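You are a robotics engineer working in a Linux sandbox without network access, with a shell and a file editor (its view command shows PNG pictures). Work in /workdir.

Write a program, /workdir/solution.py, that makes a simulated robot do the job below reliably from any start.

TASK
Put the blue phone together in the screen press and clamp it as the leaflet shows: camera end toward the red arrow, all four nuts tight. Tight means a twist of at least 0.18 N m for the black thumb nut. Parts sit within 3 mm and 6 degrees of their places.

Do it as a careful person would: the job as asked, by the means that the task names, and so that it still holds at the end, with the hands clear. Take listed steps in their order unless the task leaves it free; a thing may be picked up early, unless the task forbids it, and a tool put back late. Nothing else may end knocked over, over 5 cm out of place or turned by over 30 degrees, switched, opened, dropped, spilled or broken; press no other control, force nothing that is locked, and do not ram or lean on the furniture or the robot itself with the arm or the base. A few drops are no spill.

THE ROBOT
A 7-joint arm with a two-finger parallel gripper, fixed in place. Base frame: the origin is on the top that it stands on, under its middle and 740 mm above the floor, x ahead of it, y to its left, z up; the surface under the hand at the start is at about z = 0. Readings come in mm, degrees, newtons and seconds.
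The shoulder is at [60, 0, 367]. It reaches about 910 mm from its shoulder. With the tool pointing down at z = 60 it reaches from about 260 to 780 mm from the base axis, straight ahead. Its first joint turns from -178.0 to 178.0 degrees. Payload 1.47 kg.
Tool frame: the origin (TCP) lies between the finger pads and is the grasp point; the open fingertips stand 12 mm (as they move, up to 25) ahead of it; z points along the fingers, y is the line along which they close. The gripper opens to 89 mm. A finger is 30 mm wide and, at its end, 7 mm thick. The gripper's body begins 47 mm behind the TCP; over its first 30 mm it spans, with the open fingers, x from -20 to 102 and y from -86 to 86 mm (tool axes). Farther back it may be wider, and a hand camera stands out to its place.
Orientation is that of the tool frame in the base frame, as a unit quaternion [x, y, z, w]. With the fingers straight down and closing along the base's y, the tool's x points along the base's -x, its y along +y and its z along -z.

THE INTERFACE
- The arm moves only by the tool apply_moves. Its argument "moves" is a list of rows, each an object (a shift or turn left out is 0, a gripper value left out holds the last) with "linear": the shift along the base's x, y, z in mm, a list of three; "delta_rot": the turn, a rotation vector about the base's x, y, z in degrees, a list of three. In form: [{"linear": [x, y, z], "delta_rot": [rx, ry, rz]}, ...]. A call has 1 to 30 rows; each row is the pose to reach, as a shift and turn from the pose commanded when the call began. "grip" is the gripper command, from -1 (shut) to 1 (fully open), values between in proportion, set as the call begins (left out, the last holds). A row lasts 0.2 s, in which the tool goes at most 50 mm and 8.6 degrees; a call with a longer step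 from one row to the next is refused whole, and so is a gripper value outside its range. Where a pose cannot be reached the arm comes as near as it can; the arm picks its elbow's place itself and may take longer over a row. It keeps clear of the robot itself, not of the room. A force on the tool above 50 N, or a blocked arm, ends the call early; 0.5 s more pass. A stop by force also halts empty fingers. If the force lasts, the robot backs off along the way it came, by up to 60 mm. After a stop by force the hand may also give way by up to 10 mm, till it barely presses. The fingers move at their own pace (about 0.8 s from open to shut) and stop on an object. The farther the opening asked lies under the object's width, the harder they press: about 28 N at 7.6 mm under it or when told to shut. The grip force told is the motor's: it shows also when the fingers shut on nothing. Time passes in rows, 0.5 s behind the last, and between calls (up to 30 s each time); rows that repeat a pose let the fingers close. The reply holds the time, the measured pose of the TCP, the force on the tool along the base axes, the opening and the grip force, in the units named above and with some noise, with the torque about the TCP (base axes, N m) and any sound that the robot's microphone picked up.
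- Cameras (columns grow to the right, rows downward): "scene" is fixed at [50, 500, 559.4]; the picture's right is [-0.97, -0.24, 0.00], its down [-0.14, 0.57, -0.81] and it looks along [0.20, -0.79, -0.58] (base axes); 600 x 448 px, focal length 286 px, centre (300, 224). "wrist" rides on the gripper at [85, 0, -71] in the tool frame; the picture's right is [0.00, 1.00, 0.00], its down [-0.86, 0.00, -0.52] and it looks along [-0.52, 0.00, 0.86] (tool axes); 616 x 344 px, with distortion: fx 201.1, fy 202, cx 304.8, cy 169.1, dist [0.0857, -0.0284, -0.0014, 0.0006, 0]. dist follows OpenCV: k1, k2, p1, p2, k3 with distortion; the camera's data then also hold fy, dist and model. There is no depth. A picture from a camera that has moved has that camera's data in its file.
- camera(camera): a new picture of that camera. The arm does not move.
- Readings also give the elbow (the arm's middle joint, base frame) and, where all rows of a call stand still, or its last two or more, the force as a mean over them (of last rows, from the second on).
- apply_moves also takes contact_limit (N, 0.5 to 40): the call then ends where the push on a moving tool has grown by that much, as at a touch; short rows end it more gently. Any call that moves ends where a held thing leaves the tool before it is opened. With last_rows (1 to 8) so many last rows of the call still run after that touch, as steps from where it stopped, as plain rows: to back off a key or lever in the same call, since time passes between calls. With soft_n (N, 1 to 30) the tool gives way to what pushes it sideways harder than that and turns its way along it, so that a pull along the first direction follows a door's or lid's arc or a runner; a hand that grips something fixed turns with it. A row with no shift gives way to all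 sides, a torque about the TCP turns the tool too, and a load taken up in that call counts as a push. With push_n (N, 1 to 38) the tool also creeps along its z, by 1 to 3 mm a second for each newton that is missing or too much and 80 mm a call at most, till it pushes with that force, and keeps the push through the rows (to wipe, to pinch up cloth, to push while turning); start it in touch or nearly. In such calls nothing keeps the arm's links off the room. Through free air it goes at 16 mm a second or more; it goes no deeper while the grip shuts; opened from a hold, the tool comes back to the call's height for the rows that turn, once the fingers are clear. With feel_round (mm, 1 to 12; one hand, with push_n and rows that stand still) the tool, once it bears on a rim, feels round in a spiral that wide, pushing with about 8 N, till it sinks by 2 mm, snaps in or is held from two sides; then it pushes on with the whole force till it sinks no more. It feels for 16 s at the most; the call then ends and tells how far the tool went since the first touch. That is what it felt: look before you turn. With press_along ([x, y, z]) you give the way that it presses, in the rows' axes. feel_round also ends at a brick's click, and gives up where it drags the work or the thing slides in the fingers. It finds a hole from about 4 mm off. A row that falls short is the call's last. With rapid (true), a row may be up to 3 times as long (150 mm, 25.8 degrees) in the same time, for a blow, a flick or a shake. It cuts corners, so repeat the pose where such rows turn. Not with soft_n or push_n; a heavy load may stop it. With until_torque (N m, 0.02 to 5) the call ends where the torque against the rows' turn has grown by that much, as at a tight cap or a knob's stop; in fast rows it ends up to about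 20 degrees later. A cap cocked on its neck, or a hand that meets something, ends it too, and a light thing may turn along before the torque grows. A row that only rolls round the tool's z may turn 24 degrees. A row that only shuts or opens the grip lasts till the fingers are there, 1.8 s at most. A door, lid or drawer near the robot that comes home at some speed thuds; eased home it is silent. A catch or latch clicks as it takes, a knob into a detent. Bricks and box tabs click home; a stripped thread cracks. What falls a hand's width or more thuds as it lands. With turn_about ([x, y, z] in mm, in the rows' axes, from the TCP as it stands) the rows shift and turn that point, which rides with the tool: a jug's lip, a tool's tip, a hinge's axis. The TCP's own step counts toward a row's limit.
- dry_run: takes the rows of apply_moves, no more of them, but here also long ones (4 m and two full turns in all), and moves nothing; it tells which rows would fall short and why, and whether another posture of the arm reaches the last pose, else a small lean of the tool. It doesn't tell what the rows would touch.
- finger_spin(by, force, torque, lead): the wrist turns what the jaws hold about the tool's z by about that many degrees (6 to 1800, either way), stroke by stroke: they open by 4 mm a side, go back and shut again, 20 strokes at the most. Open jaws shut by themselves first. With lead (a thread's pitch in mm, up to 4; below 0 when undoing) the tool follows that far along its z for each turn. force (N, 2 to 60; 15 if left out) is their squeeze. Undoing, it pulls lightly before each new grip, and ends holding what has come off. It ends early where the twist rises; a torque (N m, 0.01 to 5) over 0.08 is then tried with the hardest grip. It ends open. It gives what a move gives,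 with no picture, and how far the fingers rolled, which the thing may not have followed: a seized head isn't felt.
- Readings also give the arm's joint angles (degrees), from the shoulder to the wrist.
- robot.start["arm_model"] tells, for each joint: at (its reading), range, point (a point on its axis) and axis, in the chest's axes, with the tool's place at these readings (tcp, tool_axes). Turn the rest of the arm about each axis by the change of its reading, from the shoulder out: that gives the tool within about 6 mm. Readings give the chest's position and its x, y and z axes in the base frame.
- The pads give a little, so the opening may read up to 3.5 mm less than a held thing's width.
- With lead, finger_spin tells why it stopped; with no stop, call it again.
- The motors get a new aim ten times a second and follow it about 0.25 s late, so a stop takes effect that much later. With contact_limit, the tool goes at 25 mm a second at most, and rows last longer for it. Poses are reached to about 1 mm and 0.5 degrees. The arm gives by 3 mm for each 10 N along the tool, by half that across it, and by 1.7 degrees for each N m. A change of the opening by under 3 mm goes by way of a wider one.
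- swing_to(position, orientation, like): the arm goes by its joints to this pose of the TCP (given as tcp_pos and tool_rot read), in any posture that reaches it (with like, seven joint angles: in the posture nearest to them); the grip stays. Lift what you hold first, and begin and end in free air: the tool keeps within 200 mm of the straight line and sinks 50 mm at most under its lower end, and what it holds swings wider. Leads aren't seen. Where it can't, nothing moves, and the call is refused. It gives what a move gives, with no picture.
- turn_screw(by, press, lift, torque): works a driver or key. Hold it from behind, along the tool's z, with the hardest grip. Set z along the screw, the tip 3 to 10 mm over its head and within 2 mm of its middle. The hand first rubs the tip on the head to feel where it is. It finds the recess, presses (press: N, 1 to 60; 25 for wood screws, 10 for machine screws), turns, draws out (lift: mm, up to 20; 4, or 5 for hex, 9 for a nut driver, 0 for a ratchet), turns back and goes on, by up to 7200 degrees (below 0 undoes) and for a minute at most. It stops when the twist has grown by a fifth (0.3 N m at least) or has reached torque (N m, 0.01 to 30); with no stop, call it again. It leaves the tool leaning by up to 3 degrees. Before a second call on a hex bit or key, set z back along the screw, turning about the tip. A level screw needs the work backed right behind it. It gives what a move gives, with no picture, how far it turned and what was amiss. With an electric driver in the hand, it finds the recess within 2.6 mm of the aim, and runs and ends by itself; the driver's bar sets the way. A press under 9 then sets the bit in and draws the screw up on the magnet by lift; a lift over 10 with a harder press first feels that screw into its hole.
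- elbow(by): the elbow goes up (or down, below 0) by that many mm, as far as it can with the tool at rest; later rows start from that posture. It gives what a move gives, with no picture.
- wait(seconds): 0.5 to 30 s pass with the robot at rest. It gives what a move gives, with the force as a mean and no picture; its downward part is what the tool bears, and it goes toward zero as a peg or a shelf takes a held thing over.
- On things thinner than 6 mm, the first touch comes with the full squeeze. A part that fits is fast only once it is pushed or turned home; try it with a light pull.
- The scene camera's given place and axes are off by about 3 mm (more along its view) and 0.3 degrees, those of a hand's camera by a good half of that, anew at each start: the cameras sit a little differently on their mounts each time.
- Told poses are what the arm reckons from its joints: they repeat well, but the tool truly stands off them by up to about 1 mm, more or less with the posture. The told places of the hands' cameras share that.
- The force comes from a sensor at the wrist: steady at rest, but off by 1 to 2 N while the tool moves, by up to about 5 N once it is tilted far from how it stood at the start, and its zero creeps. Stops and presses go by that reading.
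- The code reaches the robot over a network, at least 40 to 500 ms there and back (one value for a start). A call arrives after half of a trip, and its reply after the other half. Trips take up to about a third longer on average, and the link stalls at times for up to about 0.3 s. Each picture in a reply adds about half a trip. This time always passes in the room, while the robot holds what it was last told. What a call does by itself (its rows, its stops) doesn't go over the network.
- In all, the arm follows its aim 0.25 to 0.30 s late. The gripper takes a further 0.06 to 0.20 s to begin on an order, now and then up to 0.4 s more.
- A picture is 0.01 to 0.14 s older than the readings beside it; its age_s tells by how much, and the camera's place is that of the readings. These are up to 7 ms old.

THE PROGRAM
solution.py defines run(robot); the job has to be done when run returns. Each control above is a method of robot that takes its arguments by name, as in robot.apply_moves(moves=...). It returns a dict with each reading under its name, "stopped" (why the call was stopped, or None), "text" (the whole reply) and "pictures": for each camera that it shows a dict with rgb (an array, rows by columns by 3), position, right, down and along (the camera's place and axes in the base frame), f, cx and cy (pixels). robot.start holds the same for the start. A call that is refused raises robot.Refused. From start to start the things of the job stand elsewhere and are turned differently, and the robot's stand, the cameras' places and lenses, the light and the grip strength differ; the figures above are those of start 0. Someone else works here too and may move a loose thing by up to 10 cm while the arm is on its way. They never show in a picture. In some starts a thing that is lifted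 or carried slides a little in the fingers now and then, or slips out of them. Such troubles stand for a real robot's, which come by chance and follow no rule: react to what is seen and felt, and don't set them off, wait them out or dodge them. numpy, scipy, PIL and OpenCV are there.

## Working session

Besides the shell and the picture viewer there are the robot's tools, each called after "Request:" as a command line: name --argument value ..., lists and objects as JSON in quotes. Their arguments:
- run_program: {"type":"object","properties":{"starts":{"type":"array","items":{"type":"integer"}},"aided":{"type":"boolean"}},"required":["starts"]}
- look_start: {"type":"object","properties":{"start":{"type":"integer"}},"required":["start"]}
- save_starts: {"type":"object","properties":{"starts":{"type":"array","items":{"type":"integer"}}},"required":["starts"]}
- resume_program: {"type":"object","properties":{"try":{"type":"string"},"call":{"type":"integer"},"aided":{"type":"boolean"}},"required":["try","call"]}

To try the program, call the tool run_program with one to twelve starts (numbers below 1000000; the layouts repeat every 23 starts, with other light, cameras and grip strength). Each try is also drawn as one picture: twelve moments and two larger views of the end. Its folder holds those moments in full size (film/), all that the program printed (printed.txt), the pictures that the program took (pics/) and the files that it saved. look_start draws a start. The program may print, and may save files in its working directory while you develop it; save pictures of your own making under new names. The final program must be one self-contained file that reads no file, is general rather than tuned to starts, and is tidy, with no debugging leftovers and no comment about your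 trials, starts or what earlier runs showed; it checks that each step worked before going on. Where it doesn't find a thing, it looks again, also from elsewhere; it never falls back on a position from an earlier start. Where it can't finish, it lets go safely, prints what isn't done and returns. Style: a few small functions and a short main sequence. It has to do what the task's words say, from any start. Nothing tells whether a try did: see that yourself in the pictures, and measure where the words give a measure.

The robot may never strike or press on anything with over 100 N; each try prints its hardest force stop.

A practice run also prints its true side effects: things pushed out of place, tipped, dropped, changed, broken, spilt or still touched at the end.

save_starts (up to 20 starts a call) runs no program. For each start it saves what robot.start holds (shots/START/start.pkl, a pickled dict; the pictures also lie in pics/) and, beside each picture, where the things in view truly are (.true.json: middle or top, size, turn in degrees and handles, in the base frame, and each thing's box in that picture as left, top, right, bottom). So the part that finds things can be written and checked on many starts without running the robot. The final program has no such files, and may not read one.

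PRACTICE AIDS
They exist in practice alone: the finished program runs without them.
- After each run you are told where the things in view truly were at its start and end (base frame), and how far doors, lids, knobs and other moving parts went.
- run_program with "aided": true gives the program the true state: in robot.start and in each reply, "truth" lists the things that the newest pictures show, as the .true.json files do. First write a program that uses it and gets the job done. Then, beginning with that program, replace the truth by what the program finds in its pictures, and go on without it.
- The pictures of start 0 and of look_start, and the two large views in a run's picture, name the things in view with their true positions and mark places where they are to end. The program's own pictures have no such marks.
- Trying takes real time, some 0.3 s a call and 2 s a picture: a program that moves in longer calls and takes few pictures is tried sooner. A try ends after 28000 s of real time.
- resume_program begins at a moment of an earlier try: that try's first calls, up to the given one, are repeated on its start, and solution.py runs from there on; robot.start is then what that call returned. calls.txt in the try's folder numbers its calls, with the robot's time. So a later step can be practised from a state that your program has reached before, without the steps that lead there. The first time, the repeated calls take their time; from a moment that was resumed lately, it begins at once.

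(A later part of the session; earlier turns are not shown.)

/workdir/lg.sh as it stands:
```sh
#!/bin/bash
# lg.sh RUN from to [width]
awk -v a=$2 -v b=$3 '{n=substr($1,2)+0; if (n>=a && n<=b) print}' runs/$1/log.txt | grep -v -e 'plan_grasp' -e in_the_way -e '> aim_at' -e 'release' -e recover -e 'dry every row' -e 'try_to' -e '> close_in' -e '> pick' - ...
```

Request:
run_program --starts '[233,249,251,230,231,232,234,235,236,237,239,240]' --aided true

```text
start 233: the program ran to its end; ended at 2722 s after 1465 calls; force stops 1, the hardest at 65 N; side effects: none; picture: runs/040_start233/film.png
truly, at the start (base frame, mm): cream corner block middle [160.0, 465.0, 11.0], turned -14.0 degrees; cream corner block middle [379.0, 465.0, 11.0], turned 105.0 degrees; cream corner block middle [524.0, 401.0, 11.0], turned -3.0 degrees; cream corner block middle [375.0, 392.0, 11.0], turned 73.0 degrees; red press pad middle [242.0, 308.0, 4.0], turned -14.0 degrees; red press pad middle [263.0, 399.0, 4.0], turned 2.0 degrees; blue phone body middle [285.0, -185.0, 4.0], turned 178.0 degrees; small main board middle [372.0, -97.0, 12.0], turned -85.0 degrees; slim black battery middle [392.0, 6.0, 10.0], turned -97.0 degrees; white touch screen middle [231.0, -102.0, 10.0], turned 3.0 degrees; clear press plate middle [389.0, 178.0, 16.0], turned -98.0 degrees; yellow buffer middle [73.0, 448.0, 5.0], turned 87.0 degrees; yellow buffer middle [353.0, 325.0, 5.0], turned -3.0 degrees; yellow buffer middle [439.0, 405.0, 5.0], turned -12.0 degrees; yellow buffer middle [120.0, 252.0, 5.0], turned -170.0 degrees; black thumb nut middle [434.0, -66.0, 7.0], turned 144.0 degrees
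truly, at the end (base frame, mm): cream corner block middle [268.0, 86.0, 23.0], turned -90.0 degrees; cream corner block middle [212.0, 204.0, 23.0], turned 91.0 degrees; cream corner block middle [268.0, 204.0, 23.0], turned 0.0 degrees; cream corner block middle [213.0, 86.0, 23.0], turned 180.0 degrees; red press pad middle [240.0, 145.0, 16.0], turned -90.0 degrees; red press pad middle [240.0, 146.0, 34.0], turned 90.0 degrees; blue phone body middle [240.0, 145.0, 24.0], turned -90.0 degrees; clear press plate middle [240.0, 146.0, 54.0], turned -90.0 degrees; yellow buffer middle [280.0, 232.0, 51.0], turned 41.0 degrees; yellow buffer middle [200.0, 60.0, 51.0], turned 176.0 degrees; black thumb nut middle [434.0, -66.0, 7.0], turned 144.0 degrees; black thumb nut middle [200.0, 59.0, 68.0], turned 46.0 degrees; black thumb nut middle [280.0, 59.0, 62.0], turned 137.0 degrees; black thumb nut middle [200.0, 231.0, 62.0], turned 41.0 degrees; press leaflet middle [577.0, 132.0, 133.0], turned -89.0 degrees
Stopped: no place to look from. Not done: fit a thumb nut, fit a thumb nut, try a nut for tightness, try a nut for tightness, try a nut for tightness, try a nut for tightness.
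calls 1464 pics 148 cpu 301 wall 2636

start 249: the program ran to its end; ended at 2538 s after 1266 calls; force stops 0; side effects: none; picture: runs/040_start249/film.png
truly, at the start (base frame, mm): cream corner block middle [402.0, 293.0, 11.0], turned 14.0 degrees; cream corner block middle [296.0, 210.0, 11.0], turned -175.0 degrees; cream corner block middle [319.0, 155.0, 11.0], turned -125.0 degrees; cream corner block middle [153.0, -87.0, 11.0], turned -75.0 degrees; red press pad middle [284.0, 24.0, 4.0], turned 51.0 degrees; red press pad middle [209.0, 62.0, 4.0], turned 47.0 degrees; blue phone body middle [364.0, -270.0, 4.0], turned -36.0 degrees; small main board middle [645.0, -179.0, 11.0], turned -55.0 degrees; slim black battery middle [577.0, -145.0, 11.0], turned -46.0 degrees; white touch screen middle [561.0, -307.0, 10.0], turned 45.0 degrees; clear press plate middle [465.0, -12.0, 16.0], turned -49.0 degrees; yellow buffer middle [223.0, -81.0, 5.0], turned 34.0 degrees; yellow buffer middle [513.0, 67.0, 5.0], turned 69.0 degrees; black thumb nut middle [630.0, -66.0, 7.0], turned -31.0 degrees; black thumb nut middle [672.0, -113.0, 7.0], turned -170.0 degrees; black thumb nut middle [501.0, -219.0, 7.0], turned 169.0 degrees
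truly, at the end (base frame, mm): cream corner block middle [324.0, -94.0, 23.0], turned 135.0 degrees; cream corner block middle [447.0, -139.0, 23.0], turned -45.0 degrees; cream corner block middle [363.0, -55.0, 23.0], turned 45.0 degrees; cream corner block middle [408.0, -178.0, 23.0], turned -135.0 degrees; red press pad middle [385.0, -117.0, 16.0], turned -45.0 degrees; red press pad middle [385.0, -116.0, 34.0], turned -45.0 degrees; blue phone body middle [385.0, -117.0, 24.0], turned -45.0 degrees; clear press plate middle [386.0, -117.0, 54.0], turned 135.0 degrees; black thumb nut middle [353.0, -28.0, 62.0], turned -62.0 degrees; black thumb nut middle [474.0, -149.0, 62.0], turned 146.0 degrees; black thumb nut middle [296.0, -84.0, 62.0], turned 126.0 degrees; black thumb nut middle [418.0, -206.0, 62.0], turned 147.0 degrees; press leaflet middle [628.0, 126.0, 133.0], turned -45.0 degrees
The phone is assembled and clamped.
calls 1266 pics 160 cpu 217 wall 2665

start 251: the program ran to its end; ended at 930 s after 448 calls; force stops 0; side effects: none; picture: runs/040_start251/film.png
truly, at the start (base frame, mm): cream corner block middle [321.0, -129.0, 11.0], turned -156.0 degrees; cream corner block middle [345.0, 156.0, 11.0], turned 32.0 degrees; cream corner block middle [277.0, -189.0, 11.0], turned 136.0 degrees; cream corner block middle [423.0, 264.0, 11.0], turned 131.0 degrees; red press pad middle [359.0, 19.0, 4.0], turned 51.0 degrees; red press pad middle [224.0, 3.0, 4.0], turned 42.0 degrees; blue phone body middle [576.0, -195.0, 4.0], turned 43.0 degrees; small main board middle [716.0, -178.0, 11.0], turned -47.0 degrees; slim black battery middle [676.0, -118.0, 9.0], turned -30.0 degrees; white touch screen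 middle [580.0, -349.0, 7.0], turned 40.0 degrees; clear press plate middle [561.0, -3.0, 16.0], turned -44.0 degrees; yellow buffer middle [307.0, 69.0, 5.0], turned 134.0 degrees; yellow buffer middle [490.0, -54.0, 5.0], turned 42.0 degrees; yellow buffer middle [375.0, 229.0, 5.0], turned -118.0 degrees; yellow buffer middle [484.0, 98.0, 5.0], turned -159.0 degrees; black thumb nut middle [385.0, -180.0, 7.0], turned 126.0 degrees
truly, at the end (base frame, mm): cream corner block middle [433.0, -56.0, 23.0], turned 45.0 degrees; cream corner block middle [517.0, -139.0, 23.0], turned -45.0 degrees; cream corner block middle [479.0, -178.0, 23.0], turned -134.0 degrees; cream corner block middle [395.0, -94.0, 23.0], turned 136.0 degrees; red press pad middle [429.0, -171.0, 22.0], turned -45.0 degrees; red press pad middle [224.0, 3.0, 4.0], turned 42.0 degrees; blue phone body middle [576.0, -195.0, 4.0], turned 43.0 degrees; small main board middle [716.0, -178.0, 11.0], turned -47.0 degrees; slim black battery middle [676.0, -118.0, 9.0], turned -30.0 degrees; white touch screen middle [580.0, -349.0, 7.0], turned 40.0 degrees; clear press plate middle [561.0, -3.0, 16.0], turned -44.0 degrees; yellow buffer middle [307.0, 69.0, 5.0], turned 134.0 degrees; yellow buffer middle [490.0, -54.0, 5.0], turned 42.0 degrees; yellow buffer middle [375.0, 229.0, 5.0], turned -118.0 degrees; yellow buffer middle [484.0, 98.0, 5.0], turned -159.0 degrees; black thumb nut middle [362.0, -227.0, 7.0], turned 128.0 degrees
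[251] the press pad slipped out of the fingers
[286] the press pad slipped out of the fingers
[344] the press pad slipped out of the fingers
[371] no way to take the press pad
[380] no way to take the press pad
[394] no way to take the press pad
[408] the fingers missed the press pad
[412] no way to take the press pad
[415] no way to take the press pad
[418] no way to take the press pad
[421] no way to take the press pad
[424] no way to take the press pad
[427] no way to take the press pad
[430] no way to take the press pad
[433] no way to take the press pad
[436] no way to take the press pad
[439] no way to take the press pad
[442] no way to take the press pad
[445] no way to take the press pad
Stopped: no way to take the press pad. Not done: fit a press pad, fit a phone body, fit a battery, fit a main board, fit a touch screen, fit a press pad, fit a press plate, fit a buffer, fit a buffer, fit a buffer, fit a buffer, fit a thumb nut, fit a thumb nut, fit a thumb nut, fit a thumb nut, try a nut for tightness, try a nut for tightness, try a nut for tightness, try a nut for tightness.
calls 448 pics 112 cpu 260 wall 1275

start 230: the program ran to its end; ended at 1873 s after 1118 calls; force stops 0; side effects: none; picture: runs/040_start230/film.png
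truly, at the start (base frame, mm): cream corner block middle [431.0, 74.0, 11.0], turned 61.0 degrees; cream corner block middle [474.0, 261.0, 11.0], turned -175.0 degrees; cream corner block middle [461.0, 120.0, 11.0], turned -156.0 degrees; cream corner block middle [539.0, 235.0, 11.0], turned -149.0 degrees; red press pad middle [323.0, -252.0, 4.0], turned 44.0 degrees; red press pad middle [369.0, -16.0, 4.0], turned -145.0 degrees; blue phone body middle [574.0, -293.0, 4.0], turned 50.0 degrees; slim black battery middle [668.0, -218.0, 2.0], turned -36.0 degrees; white touch screen middle [670.0, -330.0, 10.0], turned 45.0 degrees; clear press plate middle [592.0, -35.0, 16.0], turned -58.0 degrees; yellow buffer middle [483.0, 50.0, 5.0], turned -89.0 degrees; yellow buffer middle [519.0, 125.0, 5.0], turned -112.0 degrees; yellow buffer middle [435.0, 173.0, 5.0], turned -120.0 degrees; yellow buffer middle [382.0, 113.0, 5.0], turned -13.0 degrees; black thumb nut middle [717.0, -116.0, 7.0], turned -140.0 degrees; black thumb nut middle [804.0, -188.0, 7.0], turned -167.0 degrees
truly, at the end (base frame, mm): cream corner block middle [553.0, -174.0, 23.0], turned -45.0 degrees; cream corner block middle [514.0, -213.0, 23.0], turned -135.0 degrees; cream corner block middle [430.0, -129.0, 23.0], turned 135.0 degrees; cream corner block middle [469.0, -90.0, 23.0], turned 45.0 degrees; red press pad middle [323.0, -252.0, 4.0], turned 44.0 degrees; red press pad middle [492.0, -152.0, 16.0], turned 135.0 degrees; blue phone body middle [493.0, -151.0, 24.0], turned -45.0 degrees; slim black battery middle [482.0, -141.0, 24.0], turned -45.0 degrees; white touch screen middle [670.0, -330.0, 10.0], turned 45.0 degrees; clear press plate middle [592.0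, -35.0, 16.0], turned -58.0 degrees; yellow buffer middle [483.0, 50.0, 5.0], turned -89.0 degrees; yellow buffer middle [519.0, 125.0, 5.0], turned -112.0 degrees; yellow buffer middle [435.0, 173.0, 5.0], turned -120.0 degrees; yellow buffer middle [382.0, 113.0, 5.0], turned -13.0 degrees; black thumb nut middle [620.0, -428.0, 7.0], turned 84.0 degrees; black dust cap middle [268.0, 128.0, 14.0], turned -45.0 degrees
[471] no way to take the battery
[499] no way to take the battery
[541] the fingers missed the battery
[583] the battery has moved
[617] the fingers missed the battery
[644] the fingers missed the battery
[664] the fingers missed the battery
[703] no way to take the battery
Stopped: no place to look from. Not done: fit a battery, fit a main board, fit a touch screen, fit a press pad, fit a press plate, fit a buffer, fit a buffer, fit a buffer, fit a buffer, fit a thumb nut, fit a thumb nut, fit a thumb nut, fit a thumb nut, try a nut for tightness, try a nut for tightness, try a nut for tightness, try a nut for tightness.
calls 1118 pics 119 cpu 216 wall 1953

start 231: the program ran to its end; ended at 3893 s after 2251 calls; force stops 0; side effects: none; picture: runs/040_start231/film.png
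truly, at the start (base frame, mm): cream corner block middle [269.0, -227.0, 11.0], turned 143.0 degrees; cream corner block middle [215.0, -218.0, 11.0], turned 5.0 degrees; cream corner block middle [481.0, -146.0, 11.0], turned -124.0 degrees; cream corner block middle [409.0, -175.0, 11.0], turned 133.0 degrees; red press pad middle [45.0, -247.0, 4.0], turned 65.0 degrees; red press pad middle [284.0, -124.0, 4.0], turned 15.0 degrees; blue phone body middle [5.0, -459.0, 4.0], turned 118.0 degrees; small main board middle [309.0, -632.0, 11.0], turned -107.0 degrees; slim black battery middle [351.0, -557.0, 8.0], turned -91.0 degrees; white touch screen middle [113.0, -675.0, 7.0], turned -4.0 degrees; clear press plate middle [335.0, -410.0, 16.0], turned -90.0 degrees; yellow buffer middle [384.0, -126.0, 5.0], turned -41.0 degrees; yellow buffer middle [142.0, -177.0, 5.0], turned -117.0 degrees; yellow buffer middle [324.0, -220.0, 5.0], turned -152.0 degrees; yellow buffer middle [99.0, -364.0, 5.0], turned -67.0 degrees; black thumb nut middle [119.0, -480.0, 7.0], turned -169.0 degrees
truly, at the end (base frame, mm): cream corner block middle [162.0, -464.0, 23.0], turned -180.0 degrees; cream corner block middle [163.0, -346.0, 23.0], turned 91.0 degrees; cream corner block middle [218.0, -464.0, 23.0], turned -90.0 degrees; cream corner block middle [218.0, -346.0, 23.0], turned -1.0 degrees; red press pad middle [190.0, -405.0, 34.0], turned 90.0 degrees; blue phone body middle [189.0, -405.0, 24.0], turned -90.0 degrees; clear press plate middle [191.0, -404.0, 54.0], turned -90.0 degrees; black thumb nut middle [150.0, -491.0, 62.0], turned 93.0 degrees; black thumb nut middle [230.0, -319.0, 68.0], turned -69.0 degrees; black thumb nut middle [230.0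, -491.0, 62.0], turned -160.0 degrees; black thumb nut middle [150.0, -319.0, 62.0], turned 20.0 degrees; press leaflet middle [510.0, -439.0, 133.0], turned -92.0 degrees
[290] the phone body has slid in the fingers
[309] the phone body slipped out of the fingers
[415] the fingers missed the main board
[461] the fingers missed the touch screen
[478] the touch screen slipped out of the fingers
Stopped: no place to look from. Not done: fit a thumb nut, try a nut for tightness, try a nut for tightness, try a nut for tightness, try a nut for tightness.
calls 2251 pics 182 cpu 289 wall 3681

start 232: the program ran to its end; ended at 2661 s after 1479 calls; force stops 0; side effects: none; picture: runs/040_start232/film.png
truly, at the start (base frame, mm): cream corner block middle [356.0, -102.0, 11.0], turned 59.0 degrees; cream corner block middle [384.0, -240.0, 11.0], turned 83.0 degrees; cream corner block middle [418.0, -61.0, 11.0], turned 108.0 degrees; cream corner block middle [482.0, -129.0, 11.0], turned -129.0 degrees; red press pad middle [225.0, -246.0, 4.0], turned -5.0 degrees; red press pad middle [236.0, -113.0, 4.0], turned -5.0 degrees; blue phone body middle [231.0, -573.0, 4.0], turned 89.0 degrees; small main board middle [346.0, -661.0, 9.0], turned -89.0 degrees; slim black battery middle [310.0, -573.0, 11.0], turned -75.0 degrees; white touch screen middle [195.0, -655.0, 10.0], turned 1.0 degrees; clear press plate middle [338.0, -414.0, 16.0], turned -88.0 degrees; yellow buffer middle [257.0, -361.0, 5.0], turned -106.0 degrees; yellow buffer middle [339.0, -210.0, 5.0], turned -4.0 degrees; yellow buffer middle [50.0, -311.0, 5.0], turned -8.0 degrees; yellow buffer middle [414.0, -123.0, 5.0], turned 32.0 degrees; black thumb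 nut middle [42.0, -489.0, 7.0], turned -96.0 degrees
truly, at the end (base frame, mm): cream corner block middle [218.0, -346.0, 23.0], turned 0.0 degrees; cream corner block middle [163.0, -346.0, 23.0], turned 90.0 degrees; cream corner block middle [218.0, -464.0, 23.0], turned -90.0 degrees; cream corner block middle [163.0, -464.0, 23.0], turned 180.0 degrees; red press pad middle [190.0, -405.0, 34.0], turned 90.0 degrees; blue phone body middle [190.0, -405.0, 24.0], turned -90.0 degrees; clear press plate middle [190.0, -405.0, 54.0], turned -90.0 degrees; black thumb nut middle [150.0, -319.0, 62.0], turned 134.0 degrees; black thumb nut middle [230.0, -319.0, 62.0], turned -118.0 degrees; black thumb nut middle [150.0, -491.0, 62.0], turned 153.0 degrees; black thumb nut middle [230.0, -491.0, 62.0], turned 143.0 degrees; black dust cap middle [230.0, -49.0, 14.0], turned -90.0 degrees; press leaflet middle [536.0, -406.0, 133.0], turned -90.0 degrees; black dust cap middle [230.0, -5.0, 14.0], turned -90.0 degrees; white cell spacer middle [150.0, 15.0, 6.0], turned -88.0 degrees; blue button cap middle [230.0, 37.0, 14.0], turned -90.0 degrees
[333] the touch screen slipped out of the fingers
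[691] the buffer has moved
The phone is assembled and clamped.
calls 1479 pics 172 cpu 257 wall 2938

start 234: the program ran to its end; ended at 993 s after 799 calls; force stops 0; side effects: none; picture: runs/040_start234/film.png
truly, at the start (base frame, mm): cream corner block middle [318.0, 41.0, 11.0], turned -70.0 degrees; cream corner block middle [379.0, 137.0, 11.0], turned 174.0 degrees; cream corner block middle [388.0, 316.0, 11.0], turned -90.0 degrees; cream corner block middle [334.0, 266.0, 11.0], turned 109.0 degrees; red press pad middle [281.0, -168.0, 4.0], turned 86.0 degrees; red press pad middle [191.0, 102.0, 4.0], turned -135.0 degrees; blue phone body middle [511.0, -204.0, 4.0], turned -141.0 degrees; small main board middle [684.0, -161.0, 12.0], turned -45.0 degrees; slim black battery middle [656.0, -87.0, 8.0], turned -64.0 degrees; white touch screen middle [600.0, -268.0, 10.0], turned 45.0 degrees; clear press plate middle [519.0, 20.0, 16.0], turned -39.0 degrees; yellow buffer middle [340.0, 168.0, 5.0], turned 144.0 degrees; yellow buffer middle [344.0, 88.0, 5.0], turned -10.0 degrees; yellow buffer middle [253.0, 187.0, 5.0], turned 158.0 degrees; yellow buffer middle [383.0, 67.0, 5.0], turned -7.0 degrees; black thumb nut middle [786.0, -95.0, 7.0], turned -136.0 degrees
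truly, at the end (base frame, mm): cream corner block middle [318.0, 41.0, 11.0], turned -70.0 degrees; cream corner block middle [360.0, -59.0, 23.0], turned 134.0 degrees; cream corner block middle [482.0, -104.0, 23.0], turned -45.0 degrees; cream corner block middle [334.0, 266.0, 11.0], turned 109.0 degrees; red press pad middle [281.0, -168.0, 4.0], turned 86.0 degrees; red press pad middle [191.0, 102.0, 4.0], turned -135.0 degrees; blue phone body middle [511.0, -204.0, 4.0], turned -141.0 degrees; small main board middle [684.0, -161.0, 12.0], turned -45.0 degrees; slim black battery middle [656.0, -87.0, 8.0], turned -64.0 degrees; white touch screen middle [600.0, -268.0, 10.0], turned 45.0 degrees; clear press plate middle [519.0, 20.0, 16.0], turned -39.0 degrees; yellow buffer middle [340.0, 168.0, 5.0], turned 144.0 degrees; yellow buffer middle [344.0, 88.0, 5.0], turned -10.0 degrees; yellow buffer middle [253.0, 187.0, 5.0], turned 158.0 degrees; yellow buffer middle [383.0, 67.0, 5.0], turned -7.0 degrees; black thumb nut middle [786.0, -95.0, 7.0], turned -136.0 degrees
Stopped: no place to look from. Not done: fit a corner block, fit a corner block, fit a corner block, fit a press pad, fit a phone body, fit a battery, fit a main board, fit a touch screen, fit a press pad, fit a press plate, fit a buffer, fit a buffer, fit a buffer, fit a buffer, fit a thumb nut, fit a thumb nut, fit a thumb nut, fit a thumb nut, try a nut for tightness, try a nut for tightness, try a nut for tightness, try a nut for tightness.
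calls 799 pics 70 cpu 130 wall 1115

start 235: the program ran to its end; ended at 2796 s after 1493 calls; force stops 0; side effects: none; picture: runs/040_start235/film.png
truly, at the start (base frame, mm): cream corner block middle [351.0, 157.0, 11.0], turned -79.0 degrees; cream corner block middle [391.0, -220.0, 11.0], turned -43.0 degrees; cream corner block middle [408.0, 212.0, 11.0], turned 110.0 degrees; cream corner block middle [464.0, 289.0, 11.0], turned -97.0 degrees; red press pad middle [342.0, -89.0, 4.0], turned 67.0 degrees; red press pad middle [400.0, 99.0, 4.0], turned 47.0 degrees; blue phone body middle [477.0, -425.0, 4.0], turned -58.0 degrees; small main board middle [779.0, -222.0, 10.0], turned -37.0 degrees; slim black battery middle [656.0, -199.0, 2.0], turned -59.0 degrees; white touch screen middle [545.0, -391.0, 6.0], turned 28.0 degrees; clear press plate middle [587.0, -40.0, 16.0], turned -48.0 degrees; yellow buffer middle [474.0, 49.0, 5.0], turned -133.0 degrees; yellow buffer middle [230.0, -64.0, 5.0], turned 174.0 degrees; yellow buffer middle [515.0, 101.0, 5.0], turned 71.0 degrees; yellow buffer middle [498.0, 148.0, 5.0], turned 107.0 degrees; black thumb nut middle [853.0, -195.0, 7.0], turned 164.0 degrees
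truly, at the end (base frame, mm): cream corner block middle [553.0, -174.0, 23.0], turned -45.0 degrees; cream corner block middle [469.0, -91.0, 23.0], turned 45.0 degrees; cream corner block middle [430.0, -130.0, 23.0], turned 135.0 degrees; cream corner block middle [514.0, -214.0, 23.0], turned -135.0 degrees; red press pad middle [492.0, -152.0, 34.0], turned 135.0 degrees; white touch screen middle [491.0, -153.0, 29.0], turned -45.0 degrees; clear press plate middle [492.0, -152.0, 54.0], turned -45.0 degrees; black thumb nut middle [581.0, -185.0, 62.0], turned -104.0 degrees; black thumb nut middle [459.0, -63.0, 62.0], turned 125.0 degrees; black thumb nut middle [524.0, -241.0, 62.0], turned 29.0 degrees; black thumb nut middle [402.0, -120.0, 62.0], turned 173.0 degrees; press leaflet middle [734.0, 91.0, 133.0], turned -45.0 degrees; white cell spacer middle [166.0, 117.0, 6.0], turned -43.0 degrees
[740] no way to take the buffer
[743] something is in the way of the arm
The phone is assembled and clamped.
calls 1493 pics 146 cpu 212 wall 2978

start 236: the program ran to its end; ended at 2564 s after 1295 calls; force stops 0; side effects: none; picture: runs/040_start236/film.png
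truly, at the start (base frame, mm): cream corner block middle [447.0, 230.0, 11.0], turned -23.0 degrees; cream corner block middle [346.0, 70.0, 11.0], turned -168.0 degrees; cream corner block middle [388.0, 149.0, 11.0], turned -43.0 degrees; cream corner block middle [440.0, 67.0, 11.0], turned -102.0 degrees; red press pad middle [379.0, -47.0, 4.0], turned 49.0 degrees; red press pad middle [286.0, -12.0, 4.0], turned 39.0 degrees; blue phone body middle [523.0, -345.0, 4.0], turned 45.0 degrees; small main board middle [711.0, -155.0, 10.0], turned -54.0 degrees; slim black battery middle [653.0, -238.0, 2.0], turned -45.0 degrees; white touch screen middle [668.0, -338.0, 10.0], turned 48.0 degrees; clear press plate middle [588.0, -52.0, 16.0], turned -38.0 degrees; yellow buffer middle [495.0, 45.0, 5.0], turned -31.0 degrees; yellow buffer middle [462.0, 131.0, 5.0], turned -112.0 degrees; yellow buffer middle [237.0, -115.0, 5.0], turned 83.0 degrees; yellow buffer middle [463.0, 21.0, 5.0], turned 12.0 degrees; black thumb nut middle [785.0, -167.0, 7.0], turned 63.0 degrees
truly, at the end (base frame, mm): cream corner block middle [430.0, -129.0, 23.0], turned 135.0 degrees; cream corner block middle [514.0, -213.0, 23.0], turned -135.0 degrees; cream corner block middle [553.0, -174.0, 23.0], turned -45.0 degrees; cream corner block middle [469.0, -91.0, 23.0], turned 45.0 degrees; red press pad middle [491.0, -152.0, 34.0], turned -45.0 degrees; blue phone body middle [491.0, -152.0, 24.0], turned -45.0 degrees; clear press plate middle [492.0, -152.0, 54.0], turned -45.0 degrees; black thumb nut middle [402.0, -120.0, 62.0], turned 71.0 degrees; black thumb nut middle [459.0, -63.0, 62.0], turned 145.0 degrees; black thumb nut middle [581.0, -185.0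, 62.0], turned 100.0 degrees; black thumb nut middle [524.0, -241.0, 62.0], turned 134.0 degrees; black dust cap middle [268.0, 128.0, 14.0], turned -45.0 degrees; press leaflet middle [734.0, 91.0, 133.0], turned -45.0 degrees; white cell spacer middle [166.0, 117.0, 6.0], turned -43.0 degrees; blue button cap middle [207.0, 189.0, 14.0], turned -45.0 degrees
[1057] no way to take the thumb nut
The phone is assembled and clamped.
calls 1295 pics 144 cpu 195 wall 2788

start 237: the program ran to its end; ended at 2513 s after 1309 calls; force stops 0; side effects: none; picture: runs/040_start237/film.png
truly, at the start (base frame, mm): cream corner block middle [354.0, 164.0, 11.0], turned 130.0 degrees; cream corner block middle [336.0, 115.0, 11.0], turned 130.0 degrees; cream corner block middle [400.0, 145.0, 11.0], turned 40.0 degrees; cream corner block middle [370.0, 313.0, 11.0], turned -67.0 degrees; red press pad middle [266.0, -158.0, 4.0], turned -153.0 degrees; red press pad middle [263.0, 6.0, 4.0], turned 60.0 degrees; blue phone body middle [569.0, -197.0, 4.0], turned -141.0 degrees; small main board middle [714.0, -176.0, 8.0], turned -25.0 degrees; slim black battery middle [630.0, -95.0, 11.0], turned -47.0 degrees; white touch screen middle [599.0, -260.0, 10.0], turned 45.0 degrees; clear press plate middle [527.0, 18.0, 16.0], turned -45.0 degrees; yellow buffer middle [600.0, 55.0, 5.0], turned 119.0 degrees; yellow buffer middle [479.0, -191.0, 5.0], turned 178.0 degrees; yellow buffer middle [253.0, 216.0, 5.0], turned 32.0 degrees; yellow buffer middle [368.0, 45.0, 5.0], turned 39.0 degrees; black thumb nut middle [667.0, -30.0, 7.0], turned -38.0 degrees
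truly, at the end (base frame, mm): cream corner block middle [443.0, -143.0, 23.0], turned -135.0 degrees; cream corner block middle [360.0, -59.0, 23.0], turned 135.0 degrees; cream corner block middle [482.0, -104.0, 23.0], turned -45.0 degrees; cream corner block middle [398.0, -20.0, 23.0], turned 45.0 degrees; red press pad middle [421.0, -81.0, 16.0], turned 135.0 degrees; red press pad middle [421.0, -81.0, 34.0], turned -45.0 degrees; blue phone body middle [421.0, -81.0, 24.0], turned -45.0 degrees; white touch screen middle [422.0, -82.0, 29.0], turned -45.0 degrees; clear press plate middle [420.0, -82.0, 54.0], turned 135.0 degrees; black thumb nut middle [510.0, -114.0, 62.0], turned -80.0 degrees; black thumb nut middle [332.0, -49.0, 62.0], turned -89.0 degrees; black thumb nut middle [388.0, 8.0, 62.0], turned 8.0 degrees; black thumb nut middle [453.0, -170.0, 62.0], turned 124.0 degrees; black dust cap middle [197.0, 199.0, 14.0], turned -45.0 degrees; press leaflet middle [666.0, 162.0, 133.0], turned -45.0 degrees; black dust cap middle [166.0, 230.0, 14.0], turned -45.0 degrees
The phone is assembled and clamped.
calls 1309 pics 150 cpu 210 wall 2808

start 239: the program ran to its end; ended at 2658 s after 1459 calls; force stops 0; side effects: none; picture: runs/040_start239/film.png
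truly, at the start (base frame, mm): cream corner block middle [506.0, -136.0, 11.0], turned -22.0 degrees; cream corner block middle [-19.0, -183.0, 11.0], turned 65.0 degrees; cream corner block middle [410.0, -82.0, 11.0], turned 163.0 degrees; cream corner block middle [338.0, -139.0, 11.0], turned -85.0 degrees; red press pad middle [104.0, -242.0, 4.0], turned 2.0 degrees; red press pad middle [219.0, -160.0, 4.0], turned -178.0 degrees; blue phone body middle [128.0, -547.0, 4.0], turned 169.0 degrees; small main board middle [316.0, -661.0, 12.0], turned -85.0 degrees; slim black battery middle [264.0, -575.0, 2.0], turned -104.0 degrees; white touch screen middle [200.0, -657.0, 10.0], turned -1.0 degrees; clear press plate middle [350.0, -391.0, 16.0], turned -80.0 degrees; yellow buffer middle [98.0, -169.0, 5.0], turned -102.0 degrees; yellow buffer middle [234.0, -93.0, 5.0], turned 71.0 degrees; yellow buffer middle [325.0, -259.0, 5.0], turned -122.0 degrees; yellow buffer middle [386.0, -149.0, 5.0], turned 50.0 degrees; black thumb nut middle [384.0, -561.0, 7.0], turned -2.0 degrees
truly, at the end (base frame, mm): cream corner block middle [163.0, -464.0, 23.0], turned 180.0 degrees; cream corner block middle [217.0, -346.0, 23.0], turned 0.0 degrees; cream corner block middle [163.0, -346.0, 23.0], turned 90.0 degrees; cream corner block middle [218.0, -464.0, 23.0], turned -90.0 degrees; red press pad middle [190.0, -404.0, 34.0], turned 90.0 degrees; clear press plate middle [190.0, -404.0, 54.0], turned -90.0 degrees; black thumb nut middle [230.0, -491.0, 62.0], turned -28.0 degrees; black thumb nut middle [230.0, -319.0, 62.0], turned 147.0 degrees; black thumb nut middle [150.0, -319.0, 62.0], turned -131.0 degrees; black thumb nut middle [150.0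, -491.0, 62.0], turned -90.0 degrees; black dust cap middle [230.0, -49.0, 14.0], turned -90.0 degrees; press leaflet middle [536.0, -408.0, 133.0], turned -90.0 degrees; black dust cap middle [230.0, -5.0, 14.0], turned -90.0 degrees; white cell spacer middle [150.0, 15.0, 6.0], turned -88.0 degrees; blue button cap middle [230.0, 37.0, 14.0], turned -90.0 degrees; orange hood middle [320.0, 35.0, 32.0], turned -90.0 degrees
[176] the corner block slipped out of the fingers
[452] the press pad slipped out of the fingers
[490] the press pad slipped out of the fingers
The phone is assembled and clamped.
calls 1459 pics 174 cpu 220 wall 3057

start 240: the program ran to its end; ended at 2555 s after 1564 calls; force stops 0; side effects: none; picture: runs/040_start240/film.png
truly, at the start (base frame, mm): cream corner block middle [386.0, -209.0, 11.0], turned 112.0 degrees; cream corner block middle [206.0, -131.0, 11.0], turned 57.0 degrees; cream corner block middle [370.0, 355.0, 11.0], turned -168.0 degrees; cream corner block middle [363.0, 234.0, 11.0], turned 76.0 degrees; red press pad middle [309.0, 14.0, 4.0], turned 45.0 degrees; red press pad middle [216.0, 113.0, 4.0], turned -119.0 degrees; blue phone body middle [502.0, -239.0, 4.0], turned 43.0 degrees; small main board middle [699.0, -116.0, 4.0], turned -39.0 degrees; slim black battery middle [593.0, -151.0, 2.0], turned -53.0 degrees; white touch screen middle [612.0, -252.0, 10.0], turned 43.0 degrees; clear press plate middle [497.0, 22.0, 16.0], turned -51.0 degrees; yellow buffer middle [545.0, 102.0, 5.0], turned -150.0 degrees; yellow buffer middle [399.0, 141.0, 5.0], turned -26.0 degrees; yellow buffer middle [377.0, 99.0, 5.0], turned -19.0 degrees; yellow buffer middle [325.0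, 261.0, 5.0], turned -56.0 degrees; black thumb nut middle [641.0, -37.0, 7.0], turned -102.0 degrees
truly, at the end (base frame, mm): cream corner block middle [360.0, -59.0, 23.0], turned 135.0 degrees; cream corner block middle [399.0, -20.0, 23.0], turned 45.0 degrees; cream corner block middle [443.0, -143.0, 23.0], turned -135.0 degrees; cream corner block middle [482.0, -104.0, 23.0], turned -45.0 degrees; red press pad middle [421.0, -81.0, 34.0], turned 135.0 degrees; blue phone body middle [421.0, -81.0, 24.0], turned -45.0 degrees; clear press plate middle [421.0, -81.0, 54.0], turned 135.0 degrees; black thumb nut middle [332.0, -49.0, 62.0], turned -145.0 degrees; black thumb nut middle [388.0, 8.0, 62.0], turned -45.0 degrees; black thumb nut middle [510.0, -114.0, 62.0], turned 74.0 degrees; black thumb nut middle [453.0, -170.0, 62.0], turned -43.0 degrees; black dust cap middle [197.0, 199.0, 14.0], turned -45.0 degrees; press leaflet middle [664.0, 162.0, 133.0], turned -45.0 degrees; black dust cap middle [166.0, 230.0, 14.0], turned -45.0 degrees; white cell spacer middle [95.0, 187.0, 6.0], turned -43.0 degrees
[332] the fingers missed the main board
[410] the press pad has slid in the fingers
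The phone is assembled and clamped.
calls 1564 pics 142 cpu 192 wall 3141
```

```bash
cd /workdir; for s in 234 230 231 233; do echo == $s; n=$(grep -n "no place to look" runs/040_start$s/log.txt | head -1 | cut -d: -f1); head -$n runs/040_start$s/log.txt | grep -v "dry " | tail -9 | cut -c1-260; head -$n runs/040_start$s/log.txt | grep "dry " | tail -2 | cut -c1-220; done
```

```text
== 234
[197]     apply_moves 5 {} 353.7 [341.5, -4.7, 107.2] F [-0.6, 0.1, 0.3] op 40.3 0.0 j57 -55 124 M 0.03 el 661.8 
[199]     apply_moves 7 {} 355.9 [387.4, -9.5, 112.3] F [-0.7, 0.1, 0.2] op 40.3 0.1 j57 -23 111 M 0.03 el 657.0 
[201]     apply_moves 7 {} 358.0 [347.6, -1.8, 131.2] F [-0.8, 0.0, 0.2] op 40.3 0.1 j57 -44 112 M 0.05 el 665.1 
[203]     apply_moves 4 {} 359.7 [346.6, -2.4, 168.7] F [-0.7, -0.1, 0.1] op 40.3 0.0 j57 -28 99 M 0.04 el 661.8 
[205]     apply_moves 6 {} 361.7 [338.9, -20.3, 169.4] F [-0.9, 0.1, 0.2] op 40.3 0.1 j57 -25 106 M 0.04 el 662.1 
[207]     apply_moves 7 {} 363.8 [378.2, -22.2, 167.7] F [-1.1, 0.0, 0.1] op 40.3 0.0 j57 -27 130 M 0.05 el 664.8 
[209]     apply_moves 6 {} 365.8 [379.1, -3.6, 170.9] F [-1.0, -0.5, 0.0] op 40.3 0.1 j57 -11 120 M 0.02 el 660.9 
[211]     apply_moves 10 {} 368.5 [352.6, 2.9, 192.7] F [-0.6, -0.1, 0.2] op 40.3 0.1 j57 -27 107 M 0.03 el 656.9 
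[211] ! misfit Setback('no place to look from')
== 230
[764]     apply_moves 5 {} 1496.6 [432.4, -198.8, 136.9] F [0.4, 0.0, -0.1] op 0.0 19.8 j57 57 -132 M 0.04 el 623.0 
[766]     apply_moves 6 {} 1498.7 [418.8, -184.9, 138.0] F [0.1, -0.2, -0.3] op 0.0 19.6 j57 58 -116 M 0.02 el 635.0 
[768]     apply_moves 7 {} 1501.0 [435.3, -190.0, 134.9] F [0.2, -0.1, -0.2] op 0.0 19.5 j57 59 -141 M 0.04 el 628.1 
[770]     apply_moves 5 {} 1503.0 [450.8, -196.7, 198.4] F [0.3, 0.3, -0.5] op 0.0 18.6 j57 40 -122 M 0.02 el 640.0 
[772]     apply_moves 4 {} 1504.7 [446.1, -188.9, 200.2] F [0.3, 0.0, -0.3] op 0.0 18.6 j57 37 -116 M 0.03 el 650.0 
[774]     apply_moves 5 {} 1506.7 [463.7, -197.4, 198.2] F [0.1, -0.1, -0.3] op 0.0 18.9 j57 42 -129 M 0.03 el 639.9 
[776]     apply_moves 8 {} 1509.2 [419.0, -186.3, 200.4] F [0.3, 0.0, -0.3] op 0.0 19.1 j57 43 -101 M 0.02 el 652.9 
[778]     apply_moves 4 {} 1511.0 [441.1, -202.0, 195.4] F [0.5, 0.1, -0.4] op 0.0 19.1 j57 39 -101 M 0.03 el 653.0 
[778] ! inspect Setback('no place to look from')
[696]    dry would fall short: row 13 (row 13: joint 1, 7 at its end (1 is at the shoulder); short by 13.0 mm and 1.0 degrees; another posture of the arm reaches the last pose)
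[697]    dry would fall short: row 13 (row 13: joint 1, 7 at its end (1 is at the shoulder); short by 13.0 mm and 1.0 degrees; another posture of the arm reaches the last pose)
== 231
[1623]     apply_moves 10 {} 3032.1 [166.6, -329.3, 137.8] F [-1.8, 0.8, -0.8] op 38.5 0.1 j57 90 -175 M 0.0 el 311.9 
[1625]     apply_moves 5 {} 3034.5 [155.1, -320.9, 135.4] F [-2.2, 1.0, -0.6] op 38.5 0.0 j57 93 -172 M -0.01 el 325.0 
[1630]     apply_moves 7 {} 3038.6 [168.4, -296.6, 136.3] F [-1.9, 0.7, -0.4] op 38.5 0.0 j57 89 -141 M 0.05 el 403.0 
[1635]     apply_moves 7 {} 3042.7 [164.0, -325.4, 196.3] F [-1.8, 0.7, -0.9] op 38.5 0.1 j57 105 -172 M 0.0 el 397.0 
[1637]     apply_moves 5 {} 3045.1 [158.2, -318.1, 195.0] F [-2.1, 0.6, -0.8] op 38.5 0.1 j57 105 -162 M 0.02 el 403.0 
[1639]     apply_moves 4 {} 3047.2 [167.1, -315.8, 199.1] F [-2.0, 0.8, -0.5] op 38.5 0.0 j57 106 -158 M 0.01 el 425.0 
[1641]     apply_moves 5 {} 3049.6 [169.9, -337.0, 197.3] F [-2.3, 0.8, -0.5] op 38.5 0.1 j57 108 -172 M -0.01 el 409.9 
[1643]     apply_moves 5 {} 3051.9 [168.1, -328.7, 196.1] F [-2.0, 0.9, -0.4] op 38.5 0.0 j57 105 -175 M -0.03 el 351.1 
[1643] ! misfit Setback('no place to look from')
[1632]    dry would fall short: row 3, 4, 5, 6 (row 3: joint 7 at its end (1 is at the shoulder); short by 5.0 mm and 5.0 degrees; another posture of the arm reaches the last pose)
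[1633]    dry would fall short: row 3, 4, 5, 6 (row 3: joint 6, 7 at its end (1 is at the shoulder); short by 5.0 mm and 5.0 degrees; another posture of the arm reaches the last pose)
== 233
[862]     apply_moves 7 {} 1727.6 [187.2, 136.5, 204.5] F [0.6, 0.0, 0.3] op 37.4 0.0 j57 6 97 M 0.0 el 613.0  stops so far: 3, the hardest at 65 N
[864]     apply_moves 5 {} 1729.6 [161.9, 124.4, 181.3] F [0.1, -0.1, 0.4] op 37.4 0.0 j57 10 103 M 0.01 el 597.8  stops so far: 3, the hardest at 65 N
[866]     apply_moves 8 {} 1732.4 [185.7, 125.5, 198.7] F [0.4, 0.3, 0.8] op 37.4 0.1 j57 1 89 M 0.0 el 590.0  stops so far: 3, the hardest at 65 N
[868]     apply_moves 11 {} 1735.7 [239.6, 112.5, 201.5] F [-0.3, 0.3, 0.2] op 37.4 0.0 j57 0 111 M 0.04 el 649.0  stops so far: 3, the hardest at 65 N
[870]     apply_moves 10 {} 1738.7 [163.8, 107.2, 208.0] F [0.0, 0.3, 0.6] op 37.4 0.1 j57 2 94 M 0.02 el 602.9  stops so far: 3, the hardest at 65 N
[872]     apply_moves 7 {} 1741.1 [186.1, 108.5, 215.2] F [0.3, 0.1, 0.9] op 37.4 0.1 j57 3 91 M 0.01 el 548.1  stops so far: 3, the hardest at 65 N
[874]     apply_moves 8 {} 1743.7 [220.7, 130.9, 198.6] F [0.0, 0.1, 0.5] op 37.4 0.0 j57 -4 65 M 0.02 el 631.1  stops so far: 3, the hardest at 65 N
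[876]     apply_moves 7 {} 1746.1 [151.6, 119.8, 238.3] F [0.2, 0.2, 0.5] op 37.4 0.1 j57 3 83 M 0.01 el 555.0  stops so far: 3, the hardest at 65 N
[876] ! misfit Setback('no place to look from')
[188]    dry would fall short: row 16, 17 (row 16: the arm would meet the robot's body; short by 11.0 mm and 9.0 degrees; another posture of the arm reaches the last pose)
```

```bash
cd /workdir && ./lg.sh 040_start234 160 184 230 | grep -v "^.[0-9]*. [<>!]" ; echo; ./lg.sh 040_start230 440 472 200 | grep -v "dry"
```

```text
[160] mv 3 {'grip': -0.6} 269.0 [376.2,137.0,30.4] F [-0.2,-0.1,0.3] op 28.1 26.7 j57 -20 44 M 0.01 
[161] mv 3 {'cl': 12} 270.2 [376.2,136.9,44.7] F [-0.2,0.0,0.1] op 28.1 26.3 j57 -18 43 M 0.0 
[163] mv 14 {} 273.8 [357.6,-57.2,140.8] F [-0.4,-0.1,0.1] op 28.1 26.7 j57 0 33 M 0.01 
[164] mv 5 {'cl': 6} 277.6 [357.4,-57.5,60.5] F [-0.2,0.2,0.1] op 28.1 25.8 j57 -2 36 M 0.01 
[165] look (414.5,-116.0,128.7 y-135.1 t149.0)
[165] hold (2.4,-0.0,30.4 y180.0 t180.0) change [ 0. -0.1 -0. 0. 0. -0.1]
[165] true [359.0,-59.0,39.0] 136.0 3 [27.0,50.0] mine (359.3,-59.2,30.1 y134.8 t0.2)
[166] mv 1 {'cl': 6} 278.6 [357.3,-57.4,57.3] F [-0.3,0.0,0.2] op 28.1 26.1 j57 -2 36 M 0.01 
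[167] mv 9 {'cl': 4} 280.9 [358.2,-57.8,45.4] F [-0.3,-0.1,0.7] op 28.1 26.3 j57 -2 36 M 0.01 row 8: touch
[168] mv 3 {'push_n': 8,'feel_round': 3} 298.1 [357.6,-56.9,44.7] F [2.3,3.2,8.9] op 28.1 26.6 j57 -1 37 M -0.03 
[169] mv 3 {} 299.3 [352.0,-57.2,55.9] F [-0.1,0.0,0.1] op 28.1 26.0 j57 -3 40 M 0.01 
[170] look (409.2,-111.0,127.8 y-134.7 t151.6)
[170] hold (2.4,-0.1,30.4 y179.9 t180.0) change [ 0.2 -0.1 0. 0. -0. -0.1]
[170] true [354.0,-60.0,34.0] 136.0 2 [23.0,46.0] mine (354.3,-60.8,25.7 y135.5 t3.6)
[171] mv 1 {'cl': 6} 300.5 [352.4,-57.1,55.1] F [-0.3,0.0,0.9] op 28.1 26.2 j57 -2 39 M 0.01 row 1: touch
[172] mv 8 {'cl': 4} 301.5 [352.7,-57.3,55.1] F [-0.3,0.1,0.2] op 28.1 26.2 j57 -2 38 M 0.01 row 2: touch
[173] mv 3 {'push_n': 8,'feel_round': 3} 311.4 [346.2,-58.2,47.3] F [0.3,-0.4,0.7] op 28.1 25.1 j57 -2 34 M 0.0 row 3: it sank and bears again,or is held from two sides; the commanded pose is now the measured o
[174] mv 3 {} 312.6 [345.9,-57.9,60.4] F [-0.1,0.0,0.1] op 28.1 26.0 j57 -3 35 M 0.01 
[175] look (406.0,-110.5,130.9 y-131.8 t150.6)
[175] hold (2.6,-0.2,30.4 y179.8 t180.0) change [ 0.2 -0.1 0. 0. -0. -0.1]
[175] true [348.0,-60.0,39.0] 139.0 1 [28.0,50.0] mine (348.5,-60.7,30.1 y138.4 t2.2)
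[176] mv 1 {'cl': 6} 313.8 [357.4,-56.7,57.5] F [-0.3,-0.2,0.2] op 28.1 26.6 j57 1 33 M 0.02 
[177] mv 9 {'cl': 4} 316.2 [358.0,-57.3,44.6] F [0.5,-0.4,1.0] op 28.1 25.8 j57 2 33 M 0.0 row 9: touch
[178] mv 3 {'push_n': 8,'feel_round': 3} 333.4 [358.7,-57.5,44.3] F [-6.1,10.4,8.1] op 28.1 26.1 j57 3 33 M 0.07 
[179] mv 3 {'grip': -0.1} 335.4 [358.4,-57.4,44.3] F [-0.3,0.2,0.1] op 40.3 0.1 j57 3 33 M 0.01 
[180] mv 3 {} 336.6 [362.3,-62.1,78.4] F [-0.4,0.0,-0.1] op 40.3 0.0 j57 1 34 M 0.01 
[181] look (418.8,-121.3,146.5 y-136.3 t148.9)
[183] mv 10 {} 339.8 [324.8,-14.4,80.9] F [-0.9,-0.5,0.3] op 40.3 0.1 j57 -43 111 M 0.04 

[441] mv 6 {} 651.0 [433.1,-187.3,104.8] F [0.9,-0.1,-0.4] op 73.9 0.0 j57 62 -125 M 0.03 
[442] elbow 0 {'by': 200} 652.1 [433.1,-186.7,103.9] F [0.5,0.1,-0.5] op 73.9 0.1 j57 59 -123 M 0.01 
[444] look (479.6,-141.5,194.3 y-44.6 t163.6)
[444] < misfit 0.31 battery(480.3,-142.7,20.0 y-45.8 t0.0)s0.65
[444] > press_home  
[445] mv 3 {'grip': -1.0} 656.1 [433.1,-186.7,103.8] F [0.7,-0.1,-0.5] op 0.0 21.0 j57 59 -124 M 0.02 
[447] mv 6 {} 659.1 [480.2,-142.2,77.3] F [0.5,-0.2,-0.1] op 0.0 21.2 j57 51 -99 M 0.0 
[448] mv 1 {'cl': 6} 660.3 [480.0,-142.0,62.0] F [0.8,0.2,0.0] op 0.0 21.5 j57 53 -101 M 0.01 
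[449] elbow 0 {'by': 200} 661.6 [479.8,-142.3,62.2] F [0.5,0.4,-0.2] op 0.0 21.0 j57 31 -86 M 0.01 
[450] mv 15 {'cl': 2.5} 664.8 [479.8,-143.4,50.2] F [0.5,-0.4,-0.1] op 0.0 21.4 j57 51 -100 M 0.0 row 13: touch
[451] mv 3 {'push_n': 5,'feel_round': 3} 682.2 [478.0,-142.9,49.9] F [0.3,-3.0,5.2] op 0.0 19.5 j57 53 -101 M -0.04 
[452] mv 2 {} 683.2 [479.2,-139.5,59.9] F [0.4,-0.1,-0.3] op 0.0 20.7 j57 51 -99 M 0.0 
[453] mv 15 {'cl': 2.5} 686.0 [479.3,-138.8,50.2] F [0.3,-0.2,0.2] op 0.0 21.2 j57 53 -101 M 0.01 row 11: touch
[454] mv 3 {'push_n': 5,'feel_round': 3} 703.1 [482.8,-140.6,49.9] F [-1.1,2.3,4.5] op 0.0 21.1 j57 54 -102 M 0.03 
[455] mv 2 {} 704.1 [484.6,-144.2,60.4] F [0.3,0.1,-0.3] op 0.0 20.8 j57 52 -101 M 0.0 
[456] mv 15 {'cl': 2.5} 707.0 [484.2,-144.5,49.9] F [0.1,0.2,0.6] op 0.0 21.0 j57 54 -102 M 0.02 row 11: touch
[457] mv 3 {'push_n': 5,'feel_round': 3} 724.1 [485.5,-147.4,50.0] F [1.5,0.5,3.3] op 0.0 21.4 j57 55 -103 M 0.02 
[458] mv 2 {} 725.3 [481.9,-145.0,60.7] F [0.6,0.1,-0.3] op 0.0 21.1 j57 54 -101 M 0.0 
[459] mv 15 {'cl': 2.5} 728.3 [482.0,-145.0,49.9] F [0.5,0.1,0.3] op 0.0 21.2 j57 56 -103 M 0.01 row 11: touch
[460] mv 3 {'push_n': 5,'feel_round': 3} 745.5 [482.0,-145.7,49.9] F [1.4,0.8,2.9] op 0.0 20.6 j57 57 -103 M 0.02 
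[461] mv 2 {} 746.8 [479.3,-142.6,60.8] F [0.4,0.2,-0.2] op 0.0 21.0 j57 55 -103 M 0.01 
[461] < press_home False
[463] mv 7 {} 749.2 [440.4,-193.4,105.2] F [0.5,0.2,-0.2] op 0.0 20.9 j57 61 -132 M 0.02 
[464] elbow 0 {'by': 200} 750.5 [440.6,-193.4,104.7] F [0.5,0.0,-0.2] op 0.0 20.8 j57 50 -125 M 0.02 
[466] look (480.4,-139.3,193.9 y-36.2 t162.3)
[466] < inspect [ battery(481.1,-141.9,20.1 y-46.3 t0.0)s0.69] battery(481.1,-141.9,20.1 y-46.3 t0.0)s0.69
[466] > leaflet_shift battery(481.1,-141.9,20.1 y-46.3 t0.0)s0.69 prop(718.9,75.3,132.5 y-44.9 t59.8)s0.00 
[466] < leaflet_shift 0.00 battery(481.1,-141.9,20.1 y-46.3 t0.0)s0.69 prop(718.9,75.3,132.5 y-44.9 t59.8)s0.00
[466] > push_level battery(481.1,-141.9,20.1 y-46.3 t0.0)s0.69 
[466] < push_level False battery(481.1,-141.9,20.1 y-46.3 t0.0)s0.69
[467] mv 3 {'grip': 0.3} 758.5 [440.8,-193.0,104.8] F [0.8,0.3,-0.1] op 58.1 0.0 j57 50 -125 M 0.02 
[469] mv 19 {} 763.3 [487.7,-150.0,79.1] F [0.4,0.3,-0.3] op 58.1 0.1 j57 59 -14 M 0.01 
[470] elbow 0 {'by': 200} 764.6 [487.8,-150.5,79.1] F [0.4,-0.1,0.0] op 58.1 0.0 j57 31 2 M 0.02 
[471] look (552.8,-219.4,137.6 y-136.0 t140.8)
[471] ! close_in Setback('no way to take the battery')
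[472] look (552.8,-219.4,137.6 y-136.0 t140.8)
```

```bash
cd /workdir && grep -h "feel_round" runs/040_start234/log.txt | cut -c1-400; echo; for f in runs/03[1-9]_start*/log.txt runs/040*/log.txt; do awk -v f=$f '/> insert|> press_home/{w=$3; k=""; if (match($0,/kind=[a-z ]*holder/)) k=substr($0,RSTART+5,RLENGTH-12)} /> fill/{if (match($0,/kind=[a-z ]*/)) kk=substr($0,RSTART+5,12)} /feel_round/{print kk, w, ($0 ~ /it sank/ ? "sank" : ($0 ~ /stopped in/ ? "otherstop" : "timeout"))}' $f; done | sort | uniq -c | sort -rn
```

```text
[168]     apply_moves 3 {'push_n': 8, 'feel_round': 3} 298.1 [357.6, -56.9, 44.7] F [2.3, 3.2, 8.9] op 28.1 26.6 j57 -1 37 M -0.03 el 630.7 
[173]     apply_moves 3 {'push_n': 8, 'feel_round': 3} 311.4 [346.2, -58.2, 47.3] F [0.3, -0.4, 0.7] op 28.1 25.1 j57 -2 34 M 0.0 el 634.0  stopped in row 3: it sank and bears again, or is held from two sides; the commanded pose is now the measured o
[178]     apply_moves 3 {'push_n': 8, 'feel_round': 3} 333.4 [358.7, -57.5, 44.3] F [-6.1, 10.4, 8.1] op 28.1 26.1 j57 3 33 M 0.07 el 631.0 

     20 battery plac press_home timeout
     13 corner block insert sank
      4 corner block insert timeout
      3 buffer place insert sank
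      3 buffer place insert otherstop
      2 buffer place insert timeout
      1 press plate  insert sank
      1 press pad pl insert sank
```

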